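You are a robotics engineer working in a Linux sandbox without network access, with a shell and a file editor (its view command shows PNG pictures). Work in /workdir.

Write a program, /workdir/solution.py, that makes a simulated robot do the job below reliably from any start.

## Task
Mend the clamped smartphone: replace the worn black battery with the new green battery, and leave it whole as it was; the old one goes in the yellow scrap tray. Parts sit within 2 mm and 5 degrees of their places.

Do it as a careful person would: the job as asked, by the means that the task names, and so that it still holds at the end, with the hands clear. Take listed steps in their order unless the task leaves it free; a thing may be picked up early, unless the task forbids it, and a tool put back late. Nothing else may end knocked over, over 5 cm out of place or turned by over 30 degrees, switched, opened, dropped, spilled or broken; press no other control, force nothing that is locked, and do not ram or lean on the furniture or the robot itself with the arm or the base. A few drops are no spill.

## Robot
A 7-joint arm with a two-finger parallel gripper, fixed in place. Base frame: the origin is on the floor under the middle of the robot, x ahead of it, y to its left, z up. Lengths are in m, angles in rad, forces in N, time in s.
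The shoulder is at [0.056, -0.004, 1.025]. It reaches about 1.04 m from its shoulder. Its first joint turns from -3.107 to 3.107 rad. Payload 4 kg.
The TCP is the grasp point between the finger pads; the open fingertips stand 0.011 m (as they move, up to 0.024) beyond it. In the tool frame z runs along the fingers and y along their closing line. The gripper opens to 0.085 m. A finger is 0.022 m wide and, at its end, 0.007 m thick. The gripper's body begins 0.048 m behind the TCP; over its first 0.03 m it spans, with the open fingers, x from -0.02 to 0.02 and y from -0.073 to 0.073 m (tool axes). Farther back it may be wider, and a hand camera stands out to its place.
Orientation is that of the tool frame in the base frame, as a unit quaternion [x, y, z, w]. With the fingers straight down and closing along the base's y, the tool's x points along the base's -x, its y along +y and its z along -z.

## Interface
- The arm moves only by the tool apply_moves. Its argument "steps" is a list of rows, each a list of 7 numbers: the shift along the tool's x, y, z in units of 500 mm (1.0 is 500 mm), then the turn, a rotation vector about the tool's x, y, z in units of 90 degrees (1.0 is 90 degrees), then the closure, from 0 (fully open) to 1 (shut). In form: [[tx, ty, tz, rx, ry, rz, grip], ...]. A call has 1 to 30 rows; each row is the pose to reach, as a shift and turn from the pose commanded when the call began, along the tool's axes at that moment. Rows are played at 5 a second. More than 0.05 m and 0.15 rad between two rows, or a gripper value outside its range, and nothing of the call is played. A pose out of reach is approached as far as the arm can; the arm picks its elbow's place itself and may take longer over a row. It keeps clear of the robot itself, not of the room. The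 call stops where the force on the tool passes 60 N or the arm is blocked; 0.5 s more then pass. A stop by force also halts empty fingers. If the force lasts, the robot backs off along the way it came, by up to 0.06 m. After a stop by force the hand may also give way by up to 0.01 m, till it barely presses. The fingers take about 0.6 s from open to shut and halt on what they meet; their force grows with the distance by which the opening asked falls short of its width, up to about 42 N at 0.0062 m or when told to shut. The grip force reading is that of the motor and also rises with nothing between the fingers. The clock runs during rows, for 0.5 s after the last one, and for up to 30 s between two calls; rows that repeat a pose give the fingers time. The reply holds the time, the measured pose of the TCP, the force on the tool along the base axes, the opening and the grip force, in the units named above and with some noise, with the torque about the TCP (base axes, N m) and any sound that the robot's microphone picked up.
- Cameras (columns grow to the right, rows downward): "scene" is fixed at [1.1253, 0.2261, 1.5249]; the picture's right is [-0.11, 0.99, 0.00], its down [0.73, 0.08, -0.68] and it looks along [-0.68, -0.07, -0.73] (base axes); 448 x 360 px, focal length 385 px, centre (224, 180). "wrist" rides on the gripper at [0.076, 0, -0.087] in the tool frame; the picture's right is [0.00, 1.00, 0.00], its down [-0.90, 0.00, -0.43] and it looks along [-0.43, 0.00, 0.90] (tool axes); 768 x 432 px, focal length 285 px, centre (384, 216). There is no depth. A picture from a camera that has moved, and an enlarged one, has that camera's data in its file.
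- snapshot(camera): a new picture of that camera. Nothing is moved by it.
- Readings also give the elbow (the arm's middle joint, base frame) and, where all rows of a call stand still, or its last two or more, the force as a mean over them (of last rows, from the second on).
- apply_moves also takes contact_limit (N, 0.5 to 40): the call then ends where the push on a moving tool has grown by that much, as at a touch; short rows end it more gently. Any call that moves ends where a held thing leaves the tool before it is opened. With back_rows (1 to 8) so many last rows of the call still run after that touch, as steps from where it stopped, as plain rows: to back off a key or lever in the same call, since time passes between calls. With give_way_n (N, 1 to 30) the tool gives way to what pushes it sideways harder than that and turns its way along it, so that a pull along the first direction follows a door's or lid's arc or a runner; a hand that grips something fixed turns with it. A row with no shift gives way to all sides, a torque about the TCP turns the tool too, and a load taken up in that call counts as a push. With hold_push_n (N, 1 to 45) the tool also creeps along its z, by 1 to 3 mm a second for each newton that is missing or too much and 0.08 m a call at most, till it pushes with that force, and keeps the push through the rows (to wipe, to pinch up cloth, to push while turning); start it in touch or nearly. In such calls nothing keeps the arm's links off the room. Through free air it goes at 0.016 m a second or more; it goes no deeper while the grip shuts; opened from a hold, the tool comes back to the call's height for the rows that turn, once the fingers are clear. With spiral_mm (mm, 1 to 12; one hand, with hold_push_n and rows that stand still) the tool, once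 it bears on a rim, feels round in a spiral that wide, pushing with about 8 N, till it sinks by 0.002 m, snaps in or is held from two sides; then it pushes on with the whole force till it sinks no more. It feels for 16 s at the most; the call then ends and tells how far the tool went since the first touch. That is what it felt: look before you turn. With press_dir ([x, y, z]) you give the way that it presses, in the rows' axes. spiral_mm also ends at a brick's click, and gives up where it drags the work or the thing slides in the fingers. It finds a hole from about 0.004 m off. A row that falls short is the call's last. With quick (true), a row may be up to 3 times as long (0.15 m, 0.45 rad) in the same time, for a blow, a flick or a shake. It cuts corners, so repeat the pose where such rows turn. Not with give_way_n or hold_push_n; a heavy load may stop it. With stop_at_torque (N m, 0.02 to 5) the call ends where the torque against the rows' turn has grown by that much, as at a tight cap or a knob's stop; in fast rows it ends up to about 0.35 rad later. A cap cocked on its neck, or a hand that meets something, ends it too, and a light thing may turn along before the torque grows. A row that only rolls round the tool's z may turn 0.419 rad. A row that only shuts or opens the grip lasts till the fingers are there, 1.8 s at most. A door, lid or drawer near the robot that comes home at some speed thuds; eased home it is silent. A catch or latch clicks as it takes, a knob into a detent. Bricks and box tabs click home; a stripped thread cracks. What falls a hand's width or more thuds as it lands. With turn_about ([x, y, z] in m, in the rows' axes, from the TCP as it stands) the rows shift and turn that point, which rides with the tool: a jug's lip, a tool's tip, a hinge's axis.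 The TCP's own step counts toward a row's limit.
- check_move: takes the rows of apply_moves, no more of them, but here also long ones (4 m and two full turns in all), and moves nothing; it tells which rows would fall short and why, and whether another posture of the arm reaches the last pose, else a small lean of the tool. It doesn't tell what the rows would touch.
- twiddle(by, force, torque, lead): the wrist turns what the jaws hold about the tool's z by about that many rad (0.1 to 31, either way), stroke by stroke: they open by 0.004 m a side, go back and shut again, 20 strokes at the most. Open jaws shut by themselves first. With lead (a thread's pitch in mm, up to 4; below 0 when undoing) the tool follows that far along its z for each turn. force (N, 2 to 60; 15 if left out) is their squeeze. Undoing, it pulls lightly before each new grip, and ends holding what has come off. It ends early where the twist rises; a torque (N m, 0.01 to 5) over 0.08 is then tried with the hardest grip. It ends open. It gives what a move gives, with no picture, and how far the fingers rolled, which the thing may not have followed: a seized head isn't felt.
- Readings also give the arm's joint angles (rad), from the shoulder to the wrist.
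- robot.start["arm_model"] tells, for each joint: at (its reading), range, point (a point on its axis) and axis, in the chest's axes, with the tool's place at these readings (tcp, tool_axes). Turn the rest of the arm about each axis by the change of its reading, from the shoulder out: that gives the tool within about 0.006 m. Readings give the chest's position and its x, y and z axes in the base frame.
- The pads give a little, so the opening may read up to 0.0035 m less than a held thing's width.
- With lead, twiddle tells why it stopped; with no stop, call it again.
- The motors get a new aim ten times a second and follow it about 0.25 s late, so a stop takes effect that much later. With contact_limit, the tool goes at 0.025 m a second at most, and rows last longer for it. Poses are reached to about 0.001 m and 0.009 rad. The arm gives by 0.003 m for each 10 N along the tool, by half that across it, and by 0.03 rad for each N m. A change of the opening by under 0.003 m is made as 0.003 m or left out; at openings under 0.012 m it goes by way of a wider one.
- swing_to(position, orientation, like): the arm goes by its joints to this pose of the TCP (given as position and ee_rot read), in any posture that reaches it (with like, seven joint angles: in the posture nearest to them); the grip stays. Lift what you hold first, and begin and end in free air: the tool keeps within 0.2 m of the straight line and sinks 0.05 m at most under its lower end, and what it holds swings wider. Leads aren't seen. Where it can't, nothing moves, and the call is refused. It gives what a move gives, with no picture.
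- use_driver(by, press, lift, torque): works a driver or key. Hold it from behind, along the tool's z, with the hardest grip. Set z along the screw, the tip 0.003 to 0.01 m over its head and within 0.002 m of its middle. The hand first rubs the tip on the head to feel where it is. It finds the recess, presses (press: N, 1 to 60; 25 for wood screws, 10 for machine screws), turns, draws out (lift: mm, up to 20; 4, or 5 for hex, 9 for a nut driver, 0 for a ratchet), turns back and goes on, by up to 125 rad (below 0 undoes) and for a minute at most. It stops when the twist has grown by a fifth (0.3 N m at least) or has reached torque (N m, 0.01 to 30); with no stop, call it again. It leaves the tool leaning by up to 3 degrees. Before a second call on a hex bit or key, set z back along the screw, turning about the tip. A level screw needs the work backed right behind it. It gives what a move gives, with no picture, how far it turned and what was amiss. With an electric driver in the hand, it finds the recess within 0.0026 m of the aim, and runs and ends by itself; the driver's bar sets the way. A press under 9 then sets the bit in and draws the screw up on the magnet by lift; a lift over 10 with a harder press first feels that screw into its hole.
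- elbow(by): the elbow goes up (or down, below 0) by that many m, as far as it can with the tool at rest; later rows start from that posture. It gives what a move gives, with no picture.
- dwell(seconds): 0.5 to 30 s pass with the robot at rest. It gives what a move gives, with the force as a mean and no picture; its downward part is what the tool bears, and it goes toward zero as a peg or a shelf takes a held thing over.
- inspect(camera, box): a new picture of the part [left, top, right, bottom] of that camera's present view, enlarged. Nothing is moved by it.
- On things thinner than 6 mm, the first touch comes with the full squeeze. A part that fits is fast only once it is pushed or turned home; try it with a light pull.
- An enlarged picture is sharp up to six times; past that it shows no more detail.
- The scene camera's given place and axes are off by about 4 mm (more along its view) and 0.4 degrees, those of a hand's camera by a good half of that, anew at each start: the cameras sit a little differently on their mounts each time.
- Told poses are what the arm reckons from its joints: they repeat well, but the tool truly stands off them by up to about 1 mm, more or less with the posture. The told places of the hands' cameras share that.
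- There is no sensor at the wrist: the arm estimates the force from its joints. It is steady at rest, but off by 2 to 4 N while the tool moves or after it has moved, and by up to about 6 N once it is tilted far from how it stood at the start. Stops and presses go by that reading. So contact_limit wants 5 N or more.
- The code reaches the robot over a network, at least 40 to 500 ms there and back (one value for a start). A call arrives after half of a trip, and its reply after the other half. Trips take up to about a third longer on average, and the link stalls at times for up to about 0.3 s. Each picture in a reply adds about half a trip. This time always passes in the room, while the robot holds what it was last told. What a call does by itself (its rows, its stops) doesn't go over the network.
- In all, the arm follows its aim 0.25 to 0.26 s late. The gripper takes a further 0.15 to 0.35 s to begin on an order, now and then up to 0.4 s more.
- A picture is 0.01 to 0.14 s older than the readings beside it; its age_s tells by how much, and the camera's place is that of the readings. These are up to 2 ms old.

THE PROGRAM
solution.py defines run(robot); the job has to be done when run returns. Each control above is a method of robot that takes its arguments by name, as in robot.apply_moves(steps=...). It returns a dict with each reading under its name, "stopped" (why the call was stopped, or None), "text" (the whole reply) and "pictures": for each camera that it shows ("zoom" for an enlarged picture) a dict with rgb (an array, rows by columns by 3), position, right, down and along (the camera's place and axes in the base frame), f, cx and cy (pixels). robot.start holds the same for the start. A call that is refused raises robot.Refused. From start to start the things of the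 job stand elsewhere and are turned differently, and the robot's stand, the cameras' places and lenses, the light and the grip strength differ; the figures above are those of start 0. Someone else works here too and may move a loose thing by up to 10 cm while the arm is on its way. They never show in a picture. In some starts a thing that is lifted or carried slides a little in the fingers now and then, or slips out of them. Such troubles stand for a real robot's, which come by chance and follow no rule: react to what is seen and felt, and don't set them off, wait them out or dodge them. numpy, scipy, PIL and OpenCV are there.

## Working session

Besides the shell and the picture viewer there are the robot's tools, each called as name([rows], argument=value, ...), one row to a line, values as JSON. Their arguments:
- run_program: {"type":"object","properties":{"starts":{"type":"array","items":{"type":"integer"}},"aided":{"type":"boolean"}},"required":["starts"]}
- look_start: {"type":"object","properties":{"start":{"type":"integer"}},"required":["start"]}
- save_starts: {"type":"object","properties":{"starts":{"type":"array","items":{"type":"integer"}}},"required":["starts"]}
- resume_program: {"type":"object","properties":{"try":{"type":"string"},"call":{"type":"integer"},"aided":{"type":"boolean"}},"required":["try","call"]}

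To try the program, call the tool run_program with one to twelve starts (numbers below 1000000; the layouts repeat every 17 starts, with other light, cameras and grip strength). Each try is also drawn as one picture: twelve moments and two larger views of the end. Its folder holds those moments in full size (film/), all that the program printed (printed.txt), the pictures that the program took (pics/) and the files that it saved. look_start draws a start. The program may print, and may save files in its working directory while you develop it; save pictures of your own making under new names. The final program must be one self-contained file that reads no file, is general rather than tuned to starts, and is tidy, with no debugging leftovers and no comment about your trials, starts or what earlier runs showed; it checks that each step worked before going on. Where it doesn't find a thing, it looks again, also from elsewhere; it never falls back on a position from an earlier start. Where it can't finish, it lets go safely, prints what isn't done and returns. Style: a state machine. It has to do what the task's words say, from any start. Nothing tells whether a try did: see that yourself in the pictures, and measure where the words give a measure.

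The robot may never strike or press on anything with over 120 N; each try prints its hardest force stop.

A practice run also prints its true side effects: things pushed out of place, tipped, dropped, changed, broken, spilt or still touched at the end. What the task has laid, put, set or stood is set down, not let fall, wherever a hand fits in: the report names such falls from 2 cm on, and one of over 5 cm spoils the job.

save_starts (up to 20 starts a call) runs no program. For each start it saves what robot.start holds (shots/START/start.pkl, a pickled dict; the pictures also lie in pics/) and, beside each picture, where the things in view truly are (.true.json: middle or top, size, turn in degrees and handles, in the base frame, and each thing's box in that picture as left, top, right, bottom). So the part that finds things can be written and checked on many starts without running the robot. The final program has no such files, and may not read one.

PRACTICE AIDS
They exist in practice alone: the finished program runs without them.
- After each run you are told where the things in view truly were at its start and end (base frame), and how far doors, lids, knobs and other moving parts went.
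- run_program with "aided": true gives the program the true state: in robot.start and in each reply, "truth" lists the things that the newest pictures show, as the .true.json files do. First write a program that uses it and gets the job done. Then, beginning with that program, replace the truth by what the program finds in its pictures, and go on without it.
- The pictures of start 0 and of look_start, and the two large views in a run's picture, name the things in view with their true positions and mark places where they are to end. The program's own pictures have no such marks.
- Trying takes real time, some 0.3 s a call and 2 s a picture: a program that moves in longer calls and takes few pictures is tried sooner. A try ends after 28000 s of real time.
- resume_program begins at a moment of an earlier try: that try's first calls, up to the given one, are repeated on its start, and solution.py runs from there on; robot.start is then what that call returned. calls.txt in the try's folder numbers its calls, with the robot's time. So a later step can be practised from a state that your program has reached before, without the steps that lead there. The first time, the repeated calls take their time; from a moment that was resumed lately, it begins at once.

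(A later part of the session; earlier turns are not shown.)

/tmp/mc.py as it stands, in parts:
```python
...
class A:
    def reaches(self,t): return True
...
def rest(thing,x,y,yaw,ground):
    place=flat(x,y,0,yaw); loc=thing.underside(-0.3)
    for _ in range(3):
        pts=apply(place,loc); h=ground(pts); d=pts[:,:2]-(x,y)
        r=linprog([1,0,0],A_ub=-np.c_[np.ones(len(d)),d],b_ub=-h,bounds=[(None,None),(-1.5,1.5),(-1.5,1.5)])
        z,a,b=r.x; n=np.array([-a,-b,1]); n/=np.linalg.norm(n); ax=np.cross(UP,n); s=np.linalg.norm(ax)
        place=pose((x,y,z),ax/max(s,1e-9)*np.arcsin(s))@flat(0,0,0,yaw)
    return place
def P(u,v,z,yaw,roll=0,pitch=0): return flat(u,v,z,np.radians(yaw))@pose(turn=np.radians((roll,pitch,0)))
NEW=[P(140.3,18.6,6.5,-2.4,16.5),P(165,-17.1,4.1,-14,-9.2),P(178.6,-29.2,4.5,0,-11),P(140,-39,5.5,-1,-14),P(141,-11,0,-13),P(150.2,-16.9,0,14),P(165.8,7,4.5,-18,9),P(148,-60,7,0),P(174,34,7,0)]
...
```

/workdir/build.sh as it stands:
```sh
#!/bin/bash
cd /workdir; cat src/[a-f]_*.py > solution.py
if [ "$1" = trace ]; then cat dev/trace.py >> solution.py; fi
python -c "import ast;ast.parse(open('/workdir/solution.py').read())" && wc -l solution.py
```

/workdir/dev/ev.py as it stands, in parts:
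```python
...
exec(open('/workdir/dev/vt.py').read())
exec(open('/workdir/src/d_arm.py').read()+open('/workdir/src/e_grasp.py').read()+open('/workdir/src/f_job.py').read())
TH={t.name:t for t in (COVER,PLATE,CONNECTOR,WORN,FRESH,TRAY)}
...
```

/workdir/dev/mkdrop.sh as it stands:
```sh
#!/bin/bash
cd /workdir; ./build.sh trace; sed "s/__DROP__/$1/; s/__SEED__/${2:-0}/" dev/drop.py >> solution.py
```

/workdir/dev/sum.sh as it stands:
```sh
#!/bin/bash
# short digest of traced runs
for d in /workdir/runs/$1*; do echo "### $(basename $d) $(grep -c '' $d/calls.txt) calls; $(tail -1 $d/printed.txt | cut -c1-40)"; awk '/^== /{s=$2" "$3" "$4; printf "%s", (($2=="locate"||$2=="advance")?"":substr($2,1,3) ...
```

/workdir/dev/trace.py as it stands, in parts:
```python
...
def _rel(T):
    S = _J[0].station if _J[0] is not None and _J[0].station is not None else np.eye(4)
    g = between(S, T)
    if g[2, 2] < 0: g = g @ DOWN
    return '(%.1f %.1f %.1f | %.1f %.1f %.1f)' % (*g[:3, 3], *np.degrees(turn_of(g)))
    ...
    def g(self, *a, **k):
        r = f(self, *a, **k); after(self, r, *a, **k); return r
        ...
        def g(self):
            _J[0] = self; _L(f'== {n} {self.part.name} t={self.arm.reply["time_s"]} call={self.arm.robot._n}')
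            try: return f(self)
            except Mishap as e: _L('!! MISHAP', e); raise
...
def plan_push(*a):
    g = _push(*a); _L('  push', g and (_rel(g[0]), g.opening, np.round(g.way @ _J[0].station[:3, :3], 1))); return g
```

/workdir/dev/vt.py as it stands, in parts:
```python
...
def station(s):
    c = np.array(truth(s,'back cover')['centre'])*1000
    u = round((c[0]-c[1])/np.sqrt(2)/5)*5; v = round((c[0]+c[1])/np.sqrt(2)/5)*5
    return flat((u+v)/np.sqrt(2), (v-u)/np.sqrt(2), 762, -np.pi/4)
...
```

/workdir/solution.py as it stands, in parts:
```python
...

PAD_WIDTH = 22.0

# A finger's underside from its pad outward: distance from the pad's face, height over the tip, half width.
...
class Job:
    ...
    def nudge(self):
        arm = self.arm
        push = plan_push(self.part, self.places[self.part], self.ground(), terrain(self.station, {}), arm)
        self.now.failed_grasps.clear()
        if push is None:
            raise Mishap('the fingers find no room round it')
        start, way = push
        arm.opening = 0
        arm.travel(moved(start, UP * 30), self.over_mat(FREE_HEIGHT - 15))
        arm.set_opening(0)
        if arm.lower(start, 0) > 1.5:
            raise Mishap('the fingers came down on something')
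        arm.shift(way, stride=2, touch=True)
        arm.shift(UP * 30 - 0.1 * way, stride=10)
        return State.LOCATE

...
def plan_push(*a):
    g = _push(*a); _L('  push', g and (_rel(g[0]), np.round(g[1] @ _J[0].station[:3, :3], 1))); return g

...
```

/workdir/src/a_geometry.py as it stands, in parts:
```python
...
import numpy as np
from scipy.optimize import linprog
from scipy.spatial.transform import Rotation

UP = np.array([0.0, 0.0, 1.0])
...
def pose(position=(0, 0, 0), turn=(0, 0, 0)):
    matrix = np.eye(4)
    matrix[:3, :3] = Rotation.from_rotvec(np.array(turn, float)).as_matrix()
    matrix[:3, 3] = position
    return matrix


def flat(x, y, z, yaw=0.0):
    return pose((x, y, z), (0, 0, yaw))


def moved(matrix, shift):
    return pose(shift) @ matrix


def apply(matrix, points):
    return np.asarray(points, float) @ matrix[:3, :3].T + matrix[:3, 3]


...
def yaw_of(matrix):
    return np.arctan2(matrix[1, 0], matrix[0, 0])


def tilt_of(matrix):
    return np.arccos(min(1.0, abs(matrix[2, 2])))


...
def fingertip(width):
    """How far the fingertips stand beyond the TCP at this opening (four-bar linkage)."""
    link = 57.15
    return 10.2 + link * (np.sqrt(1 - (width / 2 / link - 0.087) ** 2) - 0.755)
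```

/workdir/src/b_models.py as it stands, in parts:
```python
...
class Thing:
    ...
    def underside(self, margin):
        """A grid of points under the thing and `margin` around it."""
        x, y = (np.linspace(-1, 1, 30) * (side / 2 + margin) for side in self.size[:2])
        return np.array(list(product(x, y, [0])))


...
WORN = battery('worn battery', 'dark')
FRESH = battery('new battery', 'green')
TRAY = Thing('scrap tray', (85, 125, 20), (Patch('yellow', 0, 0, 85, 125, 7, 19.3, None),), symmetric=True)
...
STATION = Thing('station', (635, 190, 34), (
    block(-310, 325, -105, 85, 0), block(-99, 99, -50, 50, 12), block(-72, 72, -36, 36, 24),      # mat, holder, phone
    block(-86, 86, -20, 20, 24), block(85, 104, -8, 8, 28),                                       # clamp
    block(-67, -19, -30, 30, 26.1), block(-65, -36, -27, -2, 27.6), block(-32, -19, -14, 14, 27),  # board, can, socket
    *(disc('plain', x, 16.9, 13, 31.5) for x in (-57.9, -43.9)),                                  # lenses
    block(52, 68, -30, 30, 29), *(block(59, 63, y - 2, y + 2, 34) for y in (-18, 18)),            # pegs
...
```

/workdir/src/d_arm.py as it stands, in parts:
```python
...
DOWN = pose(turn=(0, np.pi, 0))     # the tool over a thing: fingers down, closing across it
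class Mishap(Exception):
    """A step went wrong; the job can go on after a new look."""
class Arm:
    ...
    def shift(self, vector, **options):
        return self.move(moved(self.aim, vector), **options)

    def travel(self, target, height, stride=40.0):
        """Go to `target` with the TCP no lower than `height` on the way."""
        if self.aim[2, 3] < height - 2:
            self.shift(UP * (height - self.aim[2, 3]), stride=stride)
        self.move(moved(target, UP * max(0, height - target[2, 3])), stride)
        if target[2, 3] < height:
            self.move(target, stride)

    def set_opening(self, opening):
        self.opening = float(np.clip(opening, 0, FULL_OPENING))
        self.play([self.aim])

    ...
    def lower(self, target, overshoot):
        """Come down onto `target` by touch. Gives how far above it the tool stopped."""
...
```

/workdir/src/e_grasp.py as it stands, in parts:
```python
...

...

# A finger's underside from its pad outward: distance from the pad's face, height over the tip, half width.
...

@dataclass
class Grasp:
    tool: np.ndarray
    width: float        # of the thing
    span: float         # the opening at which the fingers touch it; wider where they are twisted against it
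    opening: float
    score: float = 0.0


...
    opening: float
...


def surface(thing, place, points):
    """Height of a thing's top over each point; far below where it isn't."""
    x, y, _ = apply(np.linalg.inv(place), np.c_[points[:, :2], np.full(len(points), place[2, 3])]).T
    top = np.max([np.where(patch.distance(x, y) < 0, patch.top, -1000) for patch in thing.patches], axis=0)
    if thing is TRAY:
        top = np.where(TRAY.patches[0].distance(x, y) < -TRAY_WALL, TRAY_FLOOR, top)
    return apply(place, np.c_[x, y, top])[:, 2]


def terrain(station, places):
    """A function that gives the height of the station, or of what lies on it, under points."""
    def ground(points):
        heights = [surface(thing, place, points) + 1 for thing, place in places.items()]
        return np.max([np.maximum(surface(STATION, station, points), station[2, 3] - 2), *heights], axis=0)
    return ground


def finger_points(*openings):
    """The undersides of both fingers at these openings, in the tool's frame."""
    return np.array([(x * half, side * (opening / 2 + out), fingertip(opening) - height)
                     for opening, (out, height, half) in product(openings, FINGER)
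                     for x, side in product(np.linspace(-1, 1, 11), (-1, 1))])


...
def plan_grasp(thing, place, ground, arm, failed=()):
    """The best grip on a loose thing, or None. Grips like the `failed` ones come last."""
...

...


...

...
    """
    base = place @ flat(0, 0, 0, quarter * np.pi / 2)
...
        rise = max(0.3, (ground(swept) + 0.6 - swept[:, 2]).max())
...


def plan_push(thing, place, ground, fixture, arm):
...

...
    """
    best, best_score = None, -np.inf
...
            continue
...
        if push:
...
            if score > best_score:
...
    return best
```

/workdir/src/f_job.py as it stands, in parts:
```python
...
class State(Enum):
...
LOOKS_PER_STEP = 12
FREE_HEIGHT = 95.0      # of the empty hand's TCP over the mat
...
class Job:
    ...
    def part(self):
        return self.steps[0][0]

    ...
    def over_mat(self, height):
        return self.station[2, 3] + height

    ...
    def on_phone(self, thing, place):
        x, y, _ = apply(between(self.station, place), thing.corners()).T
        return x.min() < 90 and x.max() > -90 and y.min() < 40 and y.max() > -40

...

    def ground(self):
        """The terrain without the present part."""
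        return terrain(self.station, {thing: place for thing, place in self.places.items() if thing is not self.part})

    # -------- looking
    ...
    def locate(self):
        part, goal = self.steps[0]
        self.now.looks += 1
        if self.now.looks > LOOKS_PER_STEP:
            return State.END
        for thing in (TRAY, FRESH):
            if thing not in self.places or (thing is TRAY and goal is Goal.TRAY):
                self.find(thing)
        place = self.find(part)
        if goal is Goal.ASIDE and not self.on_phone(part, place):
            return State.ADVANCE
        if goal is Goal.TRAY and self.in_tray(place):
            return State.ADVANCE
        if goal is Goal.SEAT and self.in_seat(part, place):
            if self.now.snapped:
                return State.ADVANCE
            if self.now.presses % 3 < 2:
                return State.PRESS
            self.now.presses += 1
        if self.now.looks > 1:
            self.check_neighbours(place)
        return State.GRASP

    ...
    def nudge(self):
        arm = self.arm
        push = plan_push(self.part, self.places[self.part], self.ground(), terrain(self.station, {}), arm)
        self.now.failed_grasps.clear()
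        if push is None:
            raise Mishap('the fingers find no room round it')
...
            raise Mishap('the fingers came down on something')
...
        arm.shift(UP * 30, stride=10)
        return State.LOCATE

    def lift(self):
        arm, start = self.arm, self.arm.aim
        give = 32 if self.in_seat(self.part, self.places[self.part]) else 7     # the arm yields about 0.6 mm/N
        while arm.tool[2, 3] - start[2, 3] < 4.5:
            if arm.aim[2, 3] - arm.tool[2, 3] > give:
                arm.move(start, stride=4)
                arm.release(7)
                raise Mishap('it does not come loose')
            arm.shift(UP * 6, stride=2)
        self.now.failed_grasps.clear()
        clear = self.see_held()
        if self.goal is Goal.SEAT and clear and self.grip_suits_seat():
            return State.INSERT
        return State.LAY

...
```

```bash
cd /workdir; python - <<'E'
p='src/e_grasp.py'; s=open(p).read()
s=s[:s.index('def plan_push(')]+'''def settled(thing, place, ground):
    """The pose in which a thing comes to rest on the ground under `place`."""
    points = apply(place, thing.underside(-1))
    levers = np.c_[np.ones(len(points)), points[:, :2] - place[:2, 3]]
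    height, along_x, along_y = linprog((1, 0, 0), -levers, -ground(points), bounds=(None, None)).x
    return pose((*place[:2, 3], height), np.arctan((along_y, -along_x, 0))) @ flat(0, 0, 0, yaw_of(place))


def pushes(thing, place, ground, quarter, distance):
    """All ways to push a thing along one of its axes with the back of a finger.

    The other finger is shut against that one, or trails it, raised by a roll of the hand.
    """
    base = place @ flat(0, 0, 0, quarter * np.pi / 2)
    heading = flat(0, 0, 0, yaw_of(base))
    length, width = thing.size[quarter % 2], thing.size[1 - quarter % 2]
    for (opening, roll), aside, gap in product(PUSHING_HANDS, (0, -0.2, 0.2, -0.35, 0.35), (1.5, 4, 8)):
        tip = apply(base, (-length / 2, aside * width, 0)) - gap * heading[:3, 0]
        tool = (moved(heading, tip) @ pose(turn=(0, roll, 0)) @ pose((-opening / 2 - TIP_THICKNESS, 0, fingertip(opening)))
                @ flat(0, 0, 0, np.pi / 2) @ DOWN)
        way = (distance + gap) * heading[:3, 0]
        points = apply(tool, finger_points(opening))
        swept = np.vstack([points + share * way for share in np.linspace(0, 1, int(distance / 3) + 3)])
        rise = max(0.3, (ground(swept) + 0.6 - swept[:, 2]).max())
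        if rise < 2.4 and (surface(thing, place, points) < points[:, 2] + rise).all():
            yield Push(moved(tool, UP * rise), opening, way)


def plan_push(thing, place, ground, fixture, arm):
    """The best push that takes a hemmed-in thing to where it can be gripped, or None.

    `fixture` is the part of the ground that can't yield.
    """
    best, best_score = None, -np.inf
    for distance, quarter in product((6, 11, 17, 24, 32, 45), range(4)):
        end = moved(place, flat(0, 0, 0, yaw_of(place) + quarter * np.pi / 2)[:3, 0] * distance)
        under = apply(end, thing.underside(-2))
        if (fixture(under) > under[:, 2] + 2.5).any() or best_score > 3:
            continue
        push = next((push for push in pushes(thing, place, ground, quarter, distance) if arm.reaches(push.tool)), None)
        if push:
            shoves = (ground(under) > under[:, 2] + 3).any()
            grasp = plan_grasp(thing, end if shoves else settled(thing, end, ground), ground, arm)
            score = (grasp.score if grasp else -5) - 0.02 * distance - shoves
            if score > best_score:
                best, best_score = push, score
    return best
'''
s=s.replace('''PAD_WIDTH = 22.0
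''','''PAD_WIDTH, TIP_THICKNESS = 22.0, 7.8
PUSHING_HANDS = ((0, 0), (84, 0), (84, 0.14), (45, 0), (45, 0.2))      # opening and roll
''')
s=s.replace('''def surface(thing''','''class Push(NamedTuple):
    tool: np.ndarray    # at its beginning
    opening: float
    way: np.ndarray


def surface(thing''')
open(p,'w').write(s)
p='src/a_geometry.py'; s=open(p).read()
s=s.replace("from scipy.spatial","from scipy.optimize import linprog\nfrom scipy.spatial"); open(p,'w').write(s)
p='src/f_job.py'; s=open(p).read()
old=s[s.index("        start, way = push\n"):s.index("    def lift(self)")]
new='''        arm.opening = push.opening
        arm.travel(moved(push.tool, UP * 20), self.over_mat(FREE_HEIGHT - 15))
        arm.set_opening(push.opening)
        if arm.lower(moved(push.tool, 0.5 * (arm.aim[:3, 3] - arm.tool[:3, 3])), 0) > 1.5:
            raise Mishap('the fingers came down on something')
        arm.shift(push.way, stride=2, touch=True)
        arm.shift(-push.way / np.linalg.norm(push.way))
        arm.shift(UP * 30, stride=10)
        return State.LOCATE

'''
s=s.replace(old,new); open(p,'w').write(s)
p='dev/trace.py'; s=open(p).read()
s=s.replace("np.round(g[1] @ _J[0].station[:3, :3], 1)","g.opening, np.round(g.way @ _J[0].station[:3, :3], 1)"); open(p,'w').write(s)
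E
cat > /tmp/mc2.py <<'E'
import sys
src=open('/tmp/mc.py').read(); exec(src[:src.index('rng=')])
def solve(th,place,places,verbose=False):
    ground=terrain(S,places); true=lambda p:np.max([surface(t,q,p) for t,q in [*places.items(),(STATION,S)]],axis=0); log=[]
    for k in range(4):
        if plan_grasp(th,place,ground,A()): return k,log
        t=time.time(); p=plan_push(th,place,ground,terrain(S,{}),A())
        if p is None: return -1,log
        w=p.way*(1-2/np.linalg.norm(p.way)); log.append((int(p.opening),round(float(np.degrees(tilt_of(p.tool)))),w[:2].round(0).tolist(),'%.0fs'%(time.time()-t)))
        place=rest(th,*(place[:2,3]+w[:2]),yaw_of(place),true)
    return -2,log
if sys.argv[1]=='k':
    pl={TRAY:flat(260.5,-16.5,0),FRESH:P(140.4,18.9,6.8,-2.1,16.7)}
    for p in (P(181.1,-9.8,4.9,0.5,12.9),P(181.2,-16.7,3.7,3.5,10.1)): print(solve(WORN,p,pl))
    print(solve(WORN,P(142,-10,0,-3),{TRAY:flat(265,-12,0),FRESH:P(148,-60,7,0)}))
    for p in (P(150.2,-16.9,0,14),P(164.5,-16,0,-10),P(160.5,-19.2,0,-4.6),P(165,-21,0,0),P(178,-21,0,0)): print(solve(FRESH,p,{TRAY:flat(262,-12,0)}))
    sys.exit()
rng=np.random.default_rng(int(sys.argv[1])); from collections import Counter; n=Counter()
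for i in range(int(sys.argv[2])):
    places={TRAY:flat(rng.uniform(260,276),-12,0),FRESH:NEW[rng.integers(len(NEW))]}
    place=rest(WORN,rng.uniform(125,places[TRAY][0,3]-76),rng.normal(-10,9),rng.normal(0,0.15),lambda p:np.max([surface(t,q,p) for t,q in [*places.items(),(STATION,S)]],axis=0))
    k,log=solve(WORN,place,places); n[k]+=1
    if k: print(k,rel(S,place).round(0),rel(S,places[FRESH]).round(0),places[TRAY][0,3].round(),log,flush=True)
print(n)
E
python /tmp/mc2.py k > /tmp/o1 & timeout 550 python /tmp/mc2.py 0 120 > /tmp/o2; wait; cat /tmp/o1 /tmp/o2
```

```text
(1, [(84, 0, [-0.0, 5.0], '4s')])
(1, [(0, 0, [5.0, 0.0], '25s')])
(-1, [])
(1, [(84, 8, [31.0, 8.0], '5s')])
(1, [(84, 8, [-23.0, 4.0], '5s')])
(1, [(84, 8, [-10.0, 1.0], '3s')])
(1, [(45, 11, [-19.0, 0.0], '5s')])
(2, [(0, 0, [6.0, 0.0], '0s'), (0, 0, [24.0, 0.0], '6s')])
1 [163.  -3.   7.  17.   0.   2.] [174.  34.   7.   0.   0.   0.] 265.0 [(0, 0, [-23.0, -1.0], '43s')]
1 [196.  -2.   7.  18.   0.   0.] [174.  34.   7.   0.   0.   0.] 276.0 [(0, 0, [0.0, -47.0], '51s')]
2 [162.  -7.   0.   0.   0.  -5.] [148. -60.   7.   0.   0.   0.] 261.0 [(84, 8, [-5.0, 0.0], '4s'), (0, 0, [-16.0, 1.0], '3s')]
-2 [167.  -9.   0.   0.   0. -12.] [148. -60.   7.   0.   0.   0.] 275.0 [(0, 0, [-5.0, 1.0], '6s'), (0, 0, [-5.0, 1.0], '5s'), (0, 0, [-5.0, 1.0], '3s'), (0, 0, [-10.0, 2.0], '2s')]
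1 [165. -13.   6. -15.  -1.   7.] [148. -60.   7.   0.   0.   0.] 268.0 [(84, 0, [1.0, -10.0], '26s')]
1 [175.  -8.   0.   0.   0.  -3.] [148. -60.   7.   0.   0.   0.] 261.0 [(84, 0, [0.0, 5.0], '2s')]
2 [161.  -8.   4. -11.   0.  -0.] [140. -39.   6. -14.   0.  -1.] 276.0 [(84, 8, [0.0, 5.0], '18s'), (0, 0, [-23.0, 0.0], '10s')]
1 [152. -20.   7. -18.   1.  -9.] [148. -60.   7.   0.   0.   0.] 269.0 [(0, 0, [-12.0, 2.0], '10s')]
1 [174. -11.   0.   0.   0.  -5.] [148. -60.   7.   0.   0.   0.] 266.0 [(0, 0, [10.0, -1.0], '3s')]
1 [168. -10.   5. -13.  -1.  14.] [140. -39.   6. -14.   0.  -1.] 262.0 [(84, 0, [1.0, -5.0], '5s')]
-2 [143. -13.   0.   0.   0.   2.] [148. -60.   7.   0.   0.   0.] 269.0 [(84, 0, [0.0, -5.0], '2s'), (84, 8, [5.0, 0.0], '30s'), (84, 8, [5.0, 0.0], '31s'), (0, 0, [-0.0, 8.0], '32s')]
1 [149. -12.   0.   0.   0.  -5.] [148. -60.   7.   0.   0.   0.] 261.0 [(0, 0, [-10.0, 1.0], '3s')]
-2 [140. -17.   6. -15.  -0.   2.] [148. -60.   7.   0.   0.   0.] 268.0 [(84, 8, [5.0, 0.0], '23s'), (84, 8, [5.0, 0.0], '23s'), (0, 0, [-0.0, 5.0], '26s'), (0, 0, [-5.0, -0.0], '9s')]
1 [161. -20.   6. -17.   0.  -1.] [148. -60.   7.   0.   0.   0.] 269.0 [(0, 0, [31.0, -1.0], '48s')]
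```

```bash
cd /workdir; python - <<'E'
p='src/e_grasp.py'; s=open(p).read()
s=s.replace('''class Push(NamedTuple):
    tool: np.ndarray    # at its beginning
    opening: float
    way: np.ndarray
''','''@dataclass
class Push:
    tool: np.ndarray    # at its beginning
    opening: float
    way: np.ndarray
    score: float = 0.0  # above 0 if the thing can be gripped afterwards
''')
old=s[s.index("    best, best_score = None, -np.inf\n    for distance"):]
new='''    best = None
    for distance, quarter in product((6, 11, 17, 24, 32, 45), range(4)):
        end = moved(place, flat(0, 0, 0, yaw_of(place) + quarter * np.pi / 2)[:3, 0] * distance)
        under = apply(end, thing.underside(-2))
        push = next((push for push in pushes(thing, place, ground, quarter, distance) if arm.reaches(push.tool)), None)
        if push is None or (fixture(under) > under[:, 2] + 2.5).any():
            continue
        shoves = (ground(under) > under[:, 2] + 3).any()
        grasp = plan_grasp(thing, end if shoves else settled(thing, end, ground), ground, arm)
        push.score = (max(grasp.score, 2.5) if grasp else 0) - 0.02 * distance - 1.5 * shoves
        best = max(best or push, push, key=lambda choice: choice.score)
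        if best.score > 3:
            break
    return best
'''
s=s.replace(old,new); open(p,'w').write(s)
p='src/f_job.py'; s=open(p).read()
s=s.replace('''        self.now.failed_grasps.clear()
        if push is None:
''','''        self.now.failed_grasps.clear()
        if (push is None or push.score < 0) and self.may_wait():
            return State.ADVANCE
        if push is None:
''')
s=s.replace('''        if self.now.looks > LOOKS_PER_STEP:
            return State.END
        for thing''','''        if self.now.looks > LOOKS_PER_STEP:
            return State.ADVANCE if self.may_wait() else State.END
        for thing''')
s=s.replace('''    def ground(self):
        """The terrain without the present part."""
        return terrain(self.station, {thing: place for thing, place in self.places.items() if thing is not self.part})
''','''    def ground(self, without=None):
        """The terrain without a thing; by default, without the present part."""
        others = {thing: place for thing, place in self.places.items() if thing is not (without or self.part)}
        return terrain(self.station, others)

    def may_wait(self):
        """A worn battery that lies hemmed in on the mat can be left for the last step, when there is more room."""
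        return (self.part is WORN and len(self.steps) > 1 and not self.on_phone(WORN, self.places[WORN])
                and plan_grasp(FRESH, self.places[FRESH], self.ground(FRESH), self.arm) is not None)
''')
open(p,'w').write(s)
p='dev/trace.py'; s=open(p).read()
s=s.replace("(_rel(g[0]), g.opening,","(_rel(g.tool), g.opening, round(g.score, 2),"); open(p,'w').write(s)
p='/tmp/mc2.py'; s=open(p).read()
s=s.replace("log.append((int(p.opening)","log.append((round(float(p.score),1),int(p.opening)"); open(p,'w').write(s)
E
python /tmp/mc2.py k
```

```text
(1, [(3.5, 84, 0, [-0.0, 5.0], '4s')])
(1, [(-1.6, 0, 0, [5.0, 0.0], '23s')])
(-1, [])
(1, [(3.8, 84, 8, [31.0, 8.0], '5s')])
(1, [(2.9, 84, 8, [-23.0, 4.0], '6s')])
(1, [(3.4, 84, 8, [-10.0, 1.0], '3s')])
(1, [(3.0, 45, 11, [-19.0, 0.0], '5s')])
(2, [(3.2, 0, 0, [6.0, 0.0], '0s'), (2.1, 0, 0, [24.0, 0.0], '6s')])
```

```bash
cd /workdir; python - <<'E'
p='src/e_grasp.py'; s=open(p).read()
s=s.replace('''            yield Push(moved(tool, UP * rise), opening, way)
''','''            veer = max(0, abs(aside) * width - 9) * distance     # pushed off its middle, it turns away
            yield Push(moved(tool, UP * rise), opening, way, -0.004 * veer)
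''')
s=s.replace("push.score = (max(grasp.score, 2.5) if grasp else 0) - 0.02 * distance - 1.5 * shoves","push.score += (max(grasp.score, 3) if grasp else 0) - 0.02 * distance - 1.5 * shoves")
s=s.replace("    score: float = 0.0  # above 0 if","    score: float        # above 0 if")
s=s.replace("for (opening, roll), aside, gap in product(PUSHING_HANDS, (0, -0.2, 0.2, -0.35, 0.35), (1.5, 4, 8)):","for aside, (opening, roll), gap in product((0, -0.2, 0.2, -0.35, 0.35), PUSHING_HANDS, (1.5, 4, 8)):")
open(p,'w').write(s)
E
python /tmp/mc2.py k;  dev/mkdrop.sh "('battery',)" 1
```

```text
(1, [(3.5, 84, 0, [-0.0, 5.0], '4s')])
(1, [(-1.6, 0, 0, [5.0, 0.0], '25s')])
(-1, [])
(1, [(3.8, 84, 8, [31.0, 8.0], '5s')])
(1, [(2.9, 45, 11, [-26.0, 5.0], '6s')])
(1, [(3.4, 84, 8, [-10.0, 1.0], '3s')])
(1, [(3.0, 45, 11, [-19.0, 0.0], '5s')])
(2, [(3.2, 0, 0, [6.0, 0.0], '0s'), (2.1, 0, 0, [24.0, 0.0], '7s')])
1315 solution.py
```

run_program(starts=[0,9,7,13,16,2], aided=true)

```text
start 0: the program ran to its end; ended at 584 s after 506 calls; force stops 0; side effects: none; picture: runs/027_start0/film.png
truly, at the start (base frame, m): new green battery middle [0.533, 0.32, 0.771], turned -47.0 degrees; phone back cover middle [0.421, 0.407, 0.797], turned -45.0 degrees; yellow scrap tray top [0.594, 0.211, 0.766], turned -45.0 degrees; scrap tray middle [0.594, 0.211, 0.772], turned -45.0 degrees; phone leaflet middle [0.767, 0.063, 0.829], turned -45.0 degrees
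truly, at the end (base frame, m): phone back cover middle [0.421, 0.407, 0.797], turned -45.0 degrees; worn black battery middle [0.595, 0.212, 0.768], turned -46.0 degrees; yellow scrap tray top [0.594, 0.211, 0.766], turned -45.0 degrees; scrap tray middle [0.594, 0.211, 0.772], turned -45.0 degrees; phone leaflet middle [0.767, 0.063, 0.829], turned -45.0 degrees; screen cloth middle [0.884, 0.245, 0.761], its own corners [[0.777, 0.243, 0.761], [0.884, 0.141, 0.761], [0.988, 0.245, 0.761], [0.881, 0.347, 0.761]], 100% lying open; battery tester switch middle [0.684, 0.542, 0.786], turned to -14.0 degrees (shut -14.0, open 14.0); UV lamp drawer middle [0.874, 0.499, 0.78], slid to 0.0 (shut 0.0, open 0.165); UV curing lamp middle [0.898, 0.523, 0.812], turned -45.0 degrees
truly, parts that move: tester charge key slides from 0 (shut) to 1 (open) mm: -0 at the start, -0 to -0 on the way, -0 at the end; battery tester switch turns from -14 (shut) to 14 (open) degrees: -14 at the start, -14 to -14 on the way, -14 at the end; tester contact lid turns from 0 (shut) to 105 (open) degrees: -0 at the start, -0 to -0 on the way, -0 at the end; warming plate switch turns from -14 (shut) to 14 (open) degrees: -14 at the start, -14 to -14 on the way, -14 at the end; warming plate dial turns from 0 (shut) to 180 (open) degrees: 0 at the start, 0 to 0 on the way, 0 at the end; UV lamp drawer slides from 0 (shut) to 165 (open) mm: 0 at the start, 0 to 0 on the way, 0 at the end; UV lamp start key slides from 0 (shut) to 1 (open) mm: -0 at the start, -0 to -0 on the way, -0 at the end
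worn battery: it slipped out of the fingers
new battery: it slipped out of the fingers
new battery: it slipped out of the fingers
Done: the new battery is in, the phone is whole, the worn battery is in the scrap tray.

start 9: the program ran to its end; ended at 963 s after 668 calls; force stops 0; side effects: none; picture: runs/027_start9/film.png
truly, at the start (base frame, m): new green battery middle [0.55, 0.254, 0.764], turned -31.0 degrees; phone back cover middle [0.456, 0.371, 0.797], turned -45.0 degrees; yellow scrap tray top [0.632, 0.178, 0.766], turned -48.0 degrees; scrap tray middle [0.632, 0.178, 0.772], turned -48.0 degrees; white phone middle [0.456, 0.612, 0.764], turned 45.0 degrees; tester charge key middle [0.692, 0.536, 0.786], slid to -0.0 (shut 0.0, open 0.001); battery tester switch middle [0.719, 0.507, 0.786], turned to -14.0 degrees (shut -14.0, open 14.0)
truly, at the end (base frame, m): phone back cover middle [0.456, 0.371, 0.797], turned -45.0 degrees; worn black battery middle [0.632, 0.179, 0.768], turned -47.0 degrees; yellow scrap tray top [0.632, 0.178, 0.766], turned -48.0 degrees; scrap tray middle [0.632, 0.178, 0.772], turned -48.0 degrees; phone leaflet middle [0.798, 0.018, 0.829], turned -46.0 degrees; screen cloth middle [0.92, 0.21, 0.761], its own corners [[0.812, 0.208, 0.761], [0.919, 0.106, 0.761], [1.023, 0.21, 0.761], [0.916, 0.312, 0.761]], 100% lying open; battery tester switch middle [0.719, 0.507, 0.786], turned to -14.0 degrees (shut -14.0, open 14.0); tester charge key middle [0.692, 0.536, 0.786], slid to -0.0 (shut 0.0, open 0.001); water bottle middle [1.008, 0.096, 0.846], turned -45.0 degrees; UV lamp drawer middle [0.909, 0.464, 0.78], slid to 0.0 (shut 0.0, open 0.165); UV curing lamp middle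 [0.933, 0.488, 0.812], turned -45.0 degrees
truly, parts that move: tester charge key slides from 0 (shut) to 1 (open) mm: -0 at the start, -0 to -0 on the way, -0 at the end; battery tester switch turns from -14 (shut) to 14 (open) degrees: -14 at the start, -14 to -14 on the way, -14 at the end; warming plate switch turns from -14 (shut) to 14 (open) degrees: -14 at the start, -14 to -14 on the way, -14 at the end; warming plate dial turns from 0 (shut) to 180 (open) degrees: 0 at the start, 0 to 0 on the way, 0 at the end; tester contact lid turns from 0 (shut) to 105 (open) degrees: -0 at the start, -0 to -0 on the way, -0 at the end; UV lamp drawer slides from 0 (shut) to 165 (open) mm: 0 at the start, 0 to 0 on the way, 0 at the end; UV lamp start key slides from 0 (shut) to 1 (open) mm: -0 at the start, -0 to -0 on the way, -0 at the end
coil plate: it slipped out of the fingers
worn battery: it slipped out of the fingers
worn battery: it slipped out of the fingers
new battery: it slipped out of the fingers
new battery: it slipped out of the fingers
Done: the new battery is in, the phone is whole, the worn battery is in the scrap tray.

start 7: the program ran to its end; ended at 803 s after 652 calls; force stops 0; side effects: none; picture: runs/027_start7/film.png
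truly, at the start (base frame, m): new green battery middle [0.483, 0.33, 0.771], turned -44.0 degrees; phone back cover middle [0.421, 0.477, 0.797], turned -45.0 degrees; yellow scrap tray top [0.599, 0.272, 0.766], turned -47.0 degrees
truly, at the end (base frame, m): phone back cover middle [0.421, 0.477, 0.797], turned -45.0 degrees; worn black battery middle [0.599, 0.273, 0.768], turned -48.0 degrees; yellow scrap tray top [0.599, 0.272, 0.766], turned -47.0 degrees; scrap tray middle [0.599, 0.272, 0.772], turned -47.0 degrees; phone leaflet middle [0.774, 0.136, 0.829], turned -42.0 degrees; screen cloth middle [0.884, 0.316, 0.761], its own corners [[0.777, 0.314, 0.761], [0.884, 0.212, 0.761], [0.988, 0.316, 0.761], [0.881, 0.418, 0.761]], 100% lying open; UV lamp start key middle [0.873, 0.468, 0.842], slid to -0.0 (shut 0.0, open 0.001); water bottle cap middle [0.972, 0.202, 0.927], turned -45.0 degrees; water bottle middle [0.972, 0.202, 0.846], turned -45.0 degrees; UV lamp drawer middle [0.873, 0.57, 0.78], slid to 0.0 (shut 0.0, open 0.165)
truly, parts that move: tester charge key slides from 0 (shut) to 1 (open) mm: -0 at the start, -0 to -0 on the way, -0 at the end; battery tester switch turns from -14 (shut) to 14 (open) degrees: -14 at the start, -14 to -14 on the way, -14 at the end; warming plate switch turns from -14 (shut) to 14 (open) degrees: -14 at the start, -14 to -14 on the way, -14 at the end; warming plate dial turns from 0 (shut) to 180 (open) degrees: 0 at the start, 0 to 0 on the way, 0 at the end; tester contact lid turns from 0 (shut) to 105 (open) degrees: -0 at the start, -0 to -0 on the way, -0 at the end; UV lamp start key slides from 0 (shut) to 1 (open) mm: -0 at the start, -0 to -0 on the way, -0 at the end; UV lamp drawer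 slides from 0 (shut) to 165 (open) mm: 0 at the start, 0 to 0 on the way, 0 at the end; bit case lid turns from 0 (shut) to 120 (open) degrees: -0 at the start, -0 to -0 on the way, -0 at the end
coil plate: it slipped out of the fingers
worn battery: it slipped out of the fingers
worn battery: it slipped out of the fingers
new battery: it slipped out of the fingers
new battery: the fingers did not close on it
new battery: it slipped out of the fingers
Done: the new battery is in, the phone is whole, the worn battery is in the scrap tray.

start 13: the program ran to its end; ended at 692 s after 538 calls; force stops 0; side effects: none; picture: runs/027_start13/film.png
truly, at the start (base frame, m): new green battery middle [0.53, 0.283, 0.771], turned -45.0 degrees; phone back cover middle [0.456, 0.442, 0.797], turned -45.0 degrees; yellow scrap tray top [0.642, 0.252, 0.766], turned -43.0 degrees
truly, at the end (base frame, m): phone back cover middle [0.456, 0.442, 0.797], turned -45.0 degrees; worn black battery middle [0.642, 0.251, 0.768], turned -43.0 degrees; yellow scrap tray top [0.642, 0.252, 0.766], turned -43.0 degrees; scrap tray middle [0.642, 0.252, 0.772], turned -43.0 degrees; phone leaflet middle [0.803, 0.099, 0.829], turned -45.0 degrees; screen cloth middle [0.92, 0.28, 0.761], its own corners [[0.812, 0.278, 0.761], [0.919, 0.177, 0.761], [1.023, 0.281, 0.761], [0.916, 0.383, 0.761]], 100% lying open; water bottle cap middle [1.008, 0.167, 0.927], turned -45.0 degrees; water bottle middle [1.008, 0.167, 0.846], turned -45.0 degrees; UV lamp drawer middle [0.909, 0.535, 0.78], slid to 0.0 (shut 0.0, open 0.165); UV curing lamp middle [0.933, 0.559, 0.812], turned -45.0 degrees
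truly, parts that move: tester charge key slides from 0 (shut) to 1 (open) mm: -0 at the start, -0 to -0 on the way, -0 at the end; battery tester switch turns from -14 (shut) to 14 (open) degrees: -14 at the start, -14 to -14 on the way, -14 at the end; warming plate switch turns from -14 (shut) to 14 (open) degrees: -14 at the start, -14 to -14 on the way, -14 at the end; warming plate dial turns from 0 (shut) to 180 (open) degrees: 0 at the start, 0 to 0 on the way, 0 at the end; tester contact lid turns from 0 (shut) to 105 (open) degrees: -0 at the start, -0 to -0 on the way, -0 at the end; UV lamp drawer slides from 0 (shut) to 165 (open) mm: 0 at the start, 0 to 0 on the way, 0 at the end; UV lamp start key slides from 0 (shut) to 1 (open) mm: -0 at the start, -0 to -0 on the way, -0 at the end
worn battery: it slipped out of the fingers
worn battery: it slipped out of the fingers
new battery: it slipped out of the fingers
new battery: it slipped out of the fingers
Done: the new battery is in, the phone is whole, the worn battery is in the scrap tray.

start 16: the program ran to its end; ended at 746 s after 636 calls; force stops 0; side effects: none; picture: runs/027_start16/film.png
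truly, at the start (base frame, m): new green battery middle [0.481, 0.328, 0.771], turned -38.0 degrees; phone back cover middle [0.421, 0.477, 0.797], turned -45.0 degrees; yellow scrap tray top [0.585, 0.274, 0.766], turned -45.0 degrees
truly, at the end (base frame, m): phone back cover middle [0.421, 0.477, 0.797], turned -45.0 degrees; worn black battery middle [0.587, 0.273, 0.768], turned -45.0 degrees; yellow scrap tray top [0.586, 0.272, 0.766], turned -45.0 degrees; scrap tray middle [0.586, 0.272, 0.772], turned -45.0 degrees; phone leaflet middle [0.767, 0.134, 0.829], turned -45.0 degrees; screen cloth middle [0.884, 0.316, 0.761], its own corners [[0.777, 0.314, 0.761], [0.884, 0.212, 0.761], [0.988, 0.316, 0.761], [0.881, 0.418, 0.761]], 100% lying open; UV lamp start key middle [0.873, 0.468, 0.842], slid to -0.0 (shut 0.0, open 0.001); battery tester switch middle [0.684, 0.613, 0.786], turned to -14.0 degrees (shut -14.0, open 14.0); water bottle cap middle [0.972, 0.202, 0.927], turned -45.0 degrees; water bottle middle [0.972, 0.202, 0.846], turned -45.0 degrees; UV lamp drawer middle [0.873, 0.57, 0.78], slid to 0.0 (shut 0.0, open 0.165)
truly, parts that move: tester charge key slides from 0 (shut) to 1 (open) mm: -0 at the start, -0 to -0 on the way, -0 at the end; battery tester switch turns from -14 (shut) to 14 (open) degrees: -14 at the start, -14 to -14 on the way, -14 at the end; warming plate switch turns from -14 (shut) to 14 (open) degrees: -14 at the start, -14 to -14 on the way, -14 at the end; warming plate dial turns from 0 (shut) to 180 (open) degrees: 0 at the start, 0 to 0 on the way, 0 at the end; tester contact lid turns from 0 (shut) to 105 (open) degrees: -0 at the start, -0 to -0 on the way, -0 at the end; UV lamp start key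 slides from 0 (shut) to 1 (open) mm: -0 at the start, -0 to -0 on the way, -0 at the end; UV lamp drawer slides from 0 (shut) to 165 (open) mm: 0 at the start, 0 to 0 on the way, 0 at the end; bit case lid turns from 0 (shut) to 120 (open) degrees: -0 at the start, -0 to -0 on the way, -0 at the end
worn battery: it slipped out of the fingers
worn battery: it slipped out of the fingers
new battery: it slipped out of the fingers
new battery: it slipped out of the fingers
Done: the new battery is in, the phone is whole, the worn battery is in the scrap tray.

start 2: the program ran to its end; ended at 596 s after 542 calls; force stops 0; side effects: none; picture: runs/027_start2/film.png
truly, at the start (base frame, m): new green battery middle [0.674, 0.343, 0.771], turned -44.0 degrees; phone back cover middle [0.527, 0.442, 0.797], turned -45.0 degrees; yellow scrap tray top [0.715, 0.239, 0.766], turned -45.0 degrees; scrap tray middle [0.715, 0.239, 0.772], turned -45.0 degrees
truly, at the end (base frame, m): phone back cover middle [0.527, 0.442, 0.797], turned -45.0 degrees; worn black battery middle [0.715, 0.239, 0.768], turned -45.0 degrees; yellow scrap tray top [0.715, 0.239, 0.766], turned -45.0 degrees; scrap tray middle [0.715, 0.239, 0.772], turned -45.0 degrees; phone leaflet middle [0.868, 0.095, 0.829], turned -44.0 degrees; screen cloth middle [0.99, 0.28, 0.761], its own corners [[0.883, 0.279, 0.761], [0.99, 0.177, 0.761], [1.094, 0.281, 0.761], [0.987, 0.383, 0.761]], 100% lying open; water bottle cap middle [1.078, 0.167, 0.927], turned -45.0 degrees; water bottle middle [1.078, 0.167, 0.846], turned -45.0 degrees; UV lamp drawer middle [0.98, 0.535, 0.78], slid to 0.0 (shut 0.0, open 0.165); UV curing lamp middle [1.004, 0.559, 0.812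], turned -45.0 degrees
truly, parts that move: tester charge key slides from 0 (shut) to 1 (open) mm: -0 at the start, -0 to -0 on the way, -0 at the end; battery tester switch turns from -14 (shut) to 14 (open) degrees: -14 at the start, -14 to -14 on the way, -14 at the end; warming plate dial turns from 0 (shut) to 180 (open) degrees: 0 at the start, 0 to 0 on the way, 0 at the end; tester contact lid turns from 0 (shut) to 105 (open) degrees: -0 at the start, -0 to -0 on the way, -0 at the end; UV lamp drawer slides from 0 (shut) to 165 (open) mm: 0 at the start, 0 to 0 on the way, 0 at the end; UV lamp start key slides from 0 (shut) to 1 (open) mm: -0 at the start, -0 to -0 on the way, -0 at the end; bit case lid turns from 0 (shut) to 120 (open) degrees: -0 at the start, -0 to -0 on the way, -0 at the end
worn battery: it slipped out of the fingers
worn battery: it slipped out of the fingers
new battery: it slipped out of the fingers
new battery: it slipped out of the fingers
Done: the new battery is in, the phone is whole, the worn battery is in the scrap tray.
```

```bash
cd /workdir; dev/sum.sh 027; grep -h -B1 -A14 "  push" runs/027_start{0,9}/trace.txt | grep "push\|lowered\|TRUE\|mv" | cut -c1-140 | head -34; for s in 7 9; do grep -B1 -A9 "MISHAP it slipped" runs/027_start$s/trace.txt | head -11 | grep -v "fit " | cut -c1-150; done
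```

```text
### 027_start0 506 calls; Done: the new battery is in, the phone i
surbc ASIDE grawb lifwb laywb DROP [it slipped out of the fingers] recwb grawb lifwb laywb granb lifnb laynb DROP [it slipped out of the fingers] recnb granb lifnb insnb DROP [it slipped out of the fingers] recnb granb lifnb laynb granb lifnb insnb prenb CLOSE 
### 027_start13 538 calls; Done: the new battery is in, the phone i
surbc ASIDE grawb lifwb laywb DROP [it slipped out of the fingers] recwb grawb lifwb laywb DROP [it slipped out of the fingers] recwb grawb lifwb laywb granb lifnb insnb DROP [it slipped out of the fingers] recnb granb lifnb insnb DROP [it slipped out of the fingers] recnb granb lifnb laynb granb lifnb insnb prenb CLOSE 
### 027_start16 636 calls; Done: the new battery is in, the phone i
surbc ASIDE grawb lifwb laywb DROP [it slipped out of the fingers] recwb {miss worn} grawb lifwb laywb DROP [it slipped out of the fingers] recwb grawb nudwb grawb nudwb grawb nudwb granb lifnb insnb DROP [it slipped out of the fingers] recnb granb nudnb granb lifnb laynb DROP [it slipped out of the fingers] recnb {miss worn} granb lifnb insnb prenb CLOSE grawb lifwb {unseen} laywb 
### 027_start2 542 calls; Done: the new battery is in, the phone i
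surbc ASIDE grawb lifwb laywb DROP [it slipped out of the fingers] recwb grawb lifwb laywb DROP [it slipped out of the fingers] recwb grawb lifwb laywb granb lifnb insnb DROP [it slipped out of the fingers] recnb granb lifnb laynb DROP [it slipped out of the fingers] recnb granb lifnb laynb granb lifnb insnb prenb CLOSE 
### 027_start7 652 calls; Done: the new battery is in, the phone i
surbc grabc lifbc laybc gracp lifcp laycp [it slipped out of the fingers] reccp {miss coil} gract lifct layct grawb lifwb laywb DROP [it slipped out of the fingers] recwb grawb lifwb laywb DROP [it slipped out of the fingers] recwb grawb lifwb laywb granb lifnb insnb DROP [it slipped out of the fingers] recnb granb [the fingers did not close on it] recnb granb lifnb laynb granb lifnb insnb DROP [it slipped out of the fingers] recnb granb lifnb laynb granb lifnb insnb prenb gract lifct layct gract lifct insct prect gracp lifcp laycp gracp lifcp inscp precp grabc lifbc insbc prebc 
### 027_start9 668 calls; Done: the new battery is in, the phone i
surbc grabc lifbc laybc gracp lifcp laycp [it slipped out of the fingers] reccp gracp lifcp laycp gract lifct layct grawb lifwb laywb DROP [it slipped out of the fingers] recwb {miss new} grawb lifwb laywb [it slipped out of the fingers] recwb grawb lifwb laywb granb nudnb granb lifnb laynb granb lifnb insnb DROP [it slipped out of the fingers] recnb granb lifnb laynb granb lifnb insnb DROP [it slipped out of the fingers] recnb granb lifnb laynb granb lifnb insnb prenb CLOSE 
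  push ('(194.3 -6.1 24.6 | -0.0 -0.0 -76.1)', 0, np.float64(2.88), array([-7.3, -1.8,  0. ]))
    mv (194.0 -6.0 79.8 | -0.0 -0.3 -76.3) e [-0.2  0.1 -0.2] F [-2  1  0] w 0.0 gf 30
    mv (194.5 -6.4 44.4 | 0.0 0.3 -76.2) e [ 0.2 -0.2 -0.2] F [-1  1  0] w 0.0 gf 30
    mv (194.5 -6.2 44.9 | 0.0 0.3 -76.2) e [ 0.3 -0.   0.3] F [-1  1  1] w 0.0 gf 30
    mv (194.1 -5.5 24.0 | 0.0 0.3 -76.2) e [-0.   0.7 -0.5] F [-1  0  2] w 0.0 gf 30
  lowered gap -0.45
    mv (187.0 -7.6 24.6 | 0.0 0.3 -76.2) e [0.1 0.3 0.1] F [ 0 -1  0] w 0.0 gf 30
    mv (187.2 -7.6 24.5 | 0.0 0.3 -76.2) e [-0.6  0.1  0. ] F [ 0 -1  0] w 0.0 gf 30
    mv (188.2 -7.8 54.5 | -0.0 0.4 -76.2) e [ 0.3 -0.1  0. ] F [-1  1 -2] w 0.0 gf 30
    mv (187.8 -7.9 94.8 | 0.0 0.3 -76.1) e [-0.1 -0.1 -0.2] F [0 1 0] w 0.0 gf 30
    mv (150.3 -67.3 95.0 | 0.3 -0.1 0.2) e [-0.  -0.2 -0. ] F [0 1 0] w 85.3 gf 0
      TRUE new green battery (145.3 -17.5 -0.7 | 0.0 0.0 14.0) tilt 0
    mv (150.1 -16.6 94.6 | 0.0 -0.0 -0.0) e [-0.2  0.3 -0.3] F [-2  0  0] w 85.3 gf 0
    mv (-205.8 -27.8 58.0 | -0.1 -0.0 -72.9) e [0. 0. 0.] F [ 2 -1  1] w 48.0 gf 0 stopped in row 11: the held thing left the tool; the commanded pose
!! MISHAP it slipped out of the fingers
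== recover coil plate t=122.9 call=92
    mv (-205.8 -27.7 58.1 | -0.0 0.1 -72.7) e [-0.1  0.1  0.1] F [ 2 -1  0] w 55.2 gf 0
    mv (-206.0 -28.3 88.1 | -0.0 0.1 -72.7) e [-0.1 -0.3  0.1] F [ 1  0 -1] w 55.2 gf 0
== locate coil plate t=125.5 call=94
    mv (-205.1 -28.0 95.5 | -0.0 0.1 -72.7) e [ 0.7 -0.1  0.5] F [ 0  0 -1] w 55.2 gf 0
    mv (-205.2 -78.0 98.2 | 0.2 0.1 0.2) e [ 0.6 -0.  -0.1] F [2 0 0] w 85.2 gf 0
      TRUE charging coil plate (-132.0 0.5 -0.4 | 0.0 -0.0 -85.7) tilt 13
    mv (-205.3 -28.0 98.3 | -0.1 -0.0 0.1) e [ 0.4 -0.  -0.1] F [1 0 1] w 85.2 gf 0
    mv (-83.5 -14.4 59.2 | -0.2 -0.2 -34.8) e [0. 0. 0.] F [ 1 -1  0] w 45.2 gf 0 stopped in row 6: the held thing left the tool; the commanded pose i
!! MISHAP it slipped out of the fingers
== recover coil plate t=140.1 call=93
    mv (-83.9 -14.4 59.2 | -0.2 -0.2 -34.9) e [-0.4 -0.1  0. ] F [-1 -1  1] w 52.5 gf 0
    mv (-83.6 -14.1 89.3 | -0.2 -0.2 -34.9) e [-0.   0.1  0.1] F [ 0  0 -1] w 52.5 gf 0
== locate coil plate t=142.8 call=95
    mv (-83.6 -14.4 95.5 | -0.2 -0.2 -34.9) e [-0.  -0.1  0.5] F [ 1 -2 -1] w 52.0 gf 0
    mv (-83.4 -64.5 114.7 | -0.1 -0.1 0.1) e [-0.1  0.   0.5] F [1 0 0] w 85.3 gf 0
      TRUE charging coil plate (-50.5 -16.8 26.3 | 0.0 0.0 -22.0) tilt 5
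    mv (-82.9 -14.2 113.3 | -0.2 -0.1 -0.0) e [ 0.2  0.2 -0.5] F [-2  0  1] w 85.3 gf 0
```

```bash
cd /workdir; dev/mkdrop.sh "('connector','plate')" 2
```

```text
1315 solution.py
```

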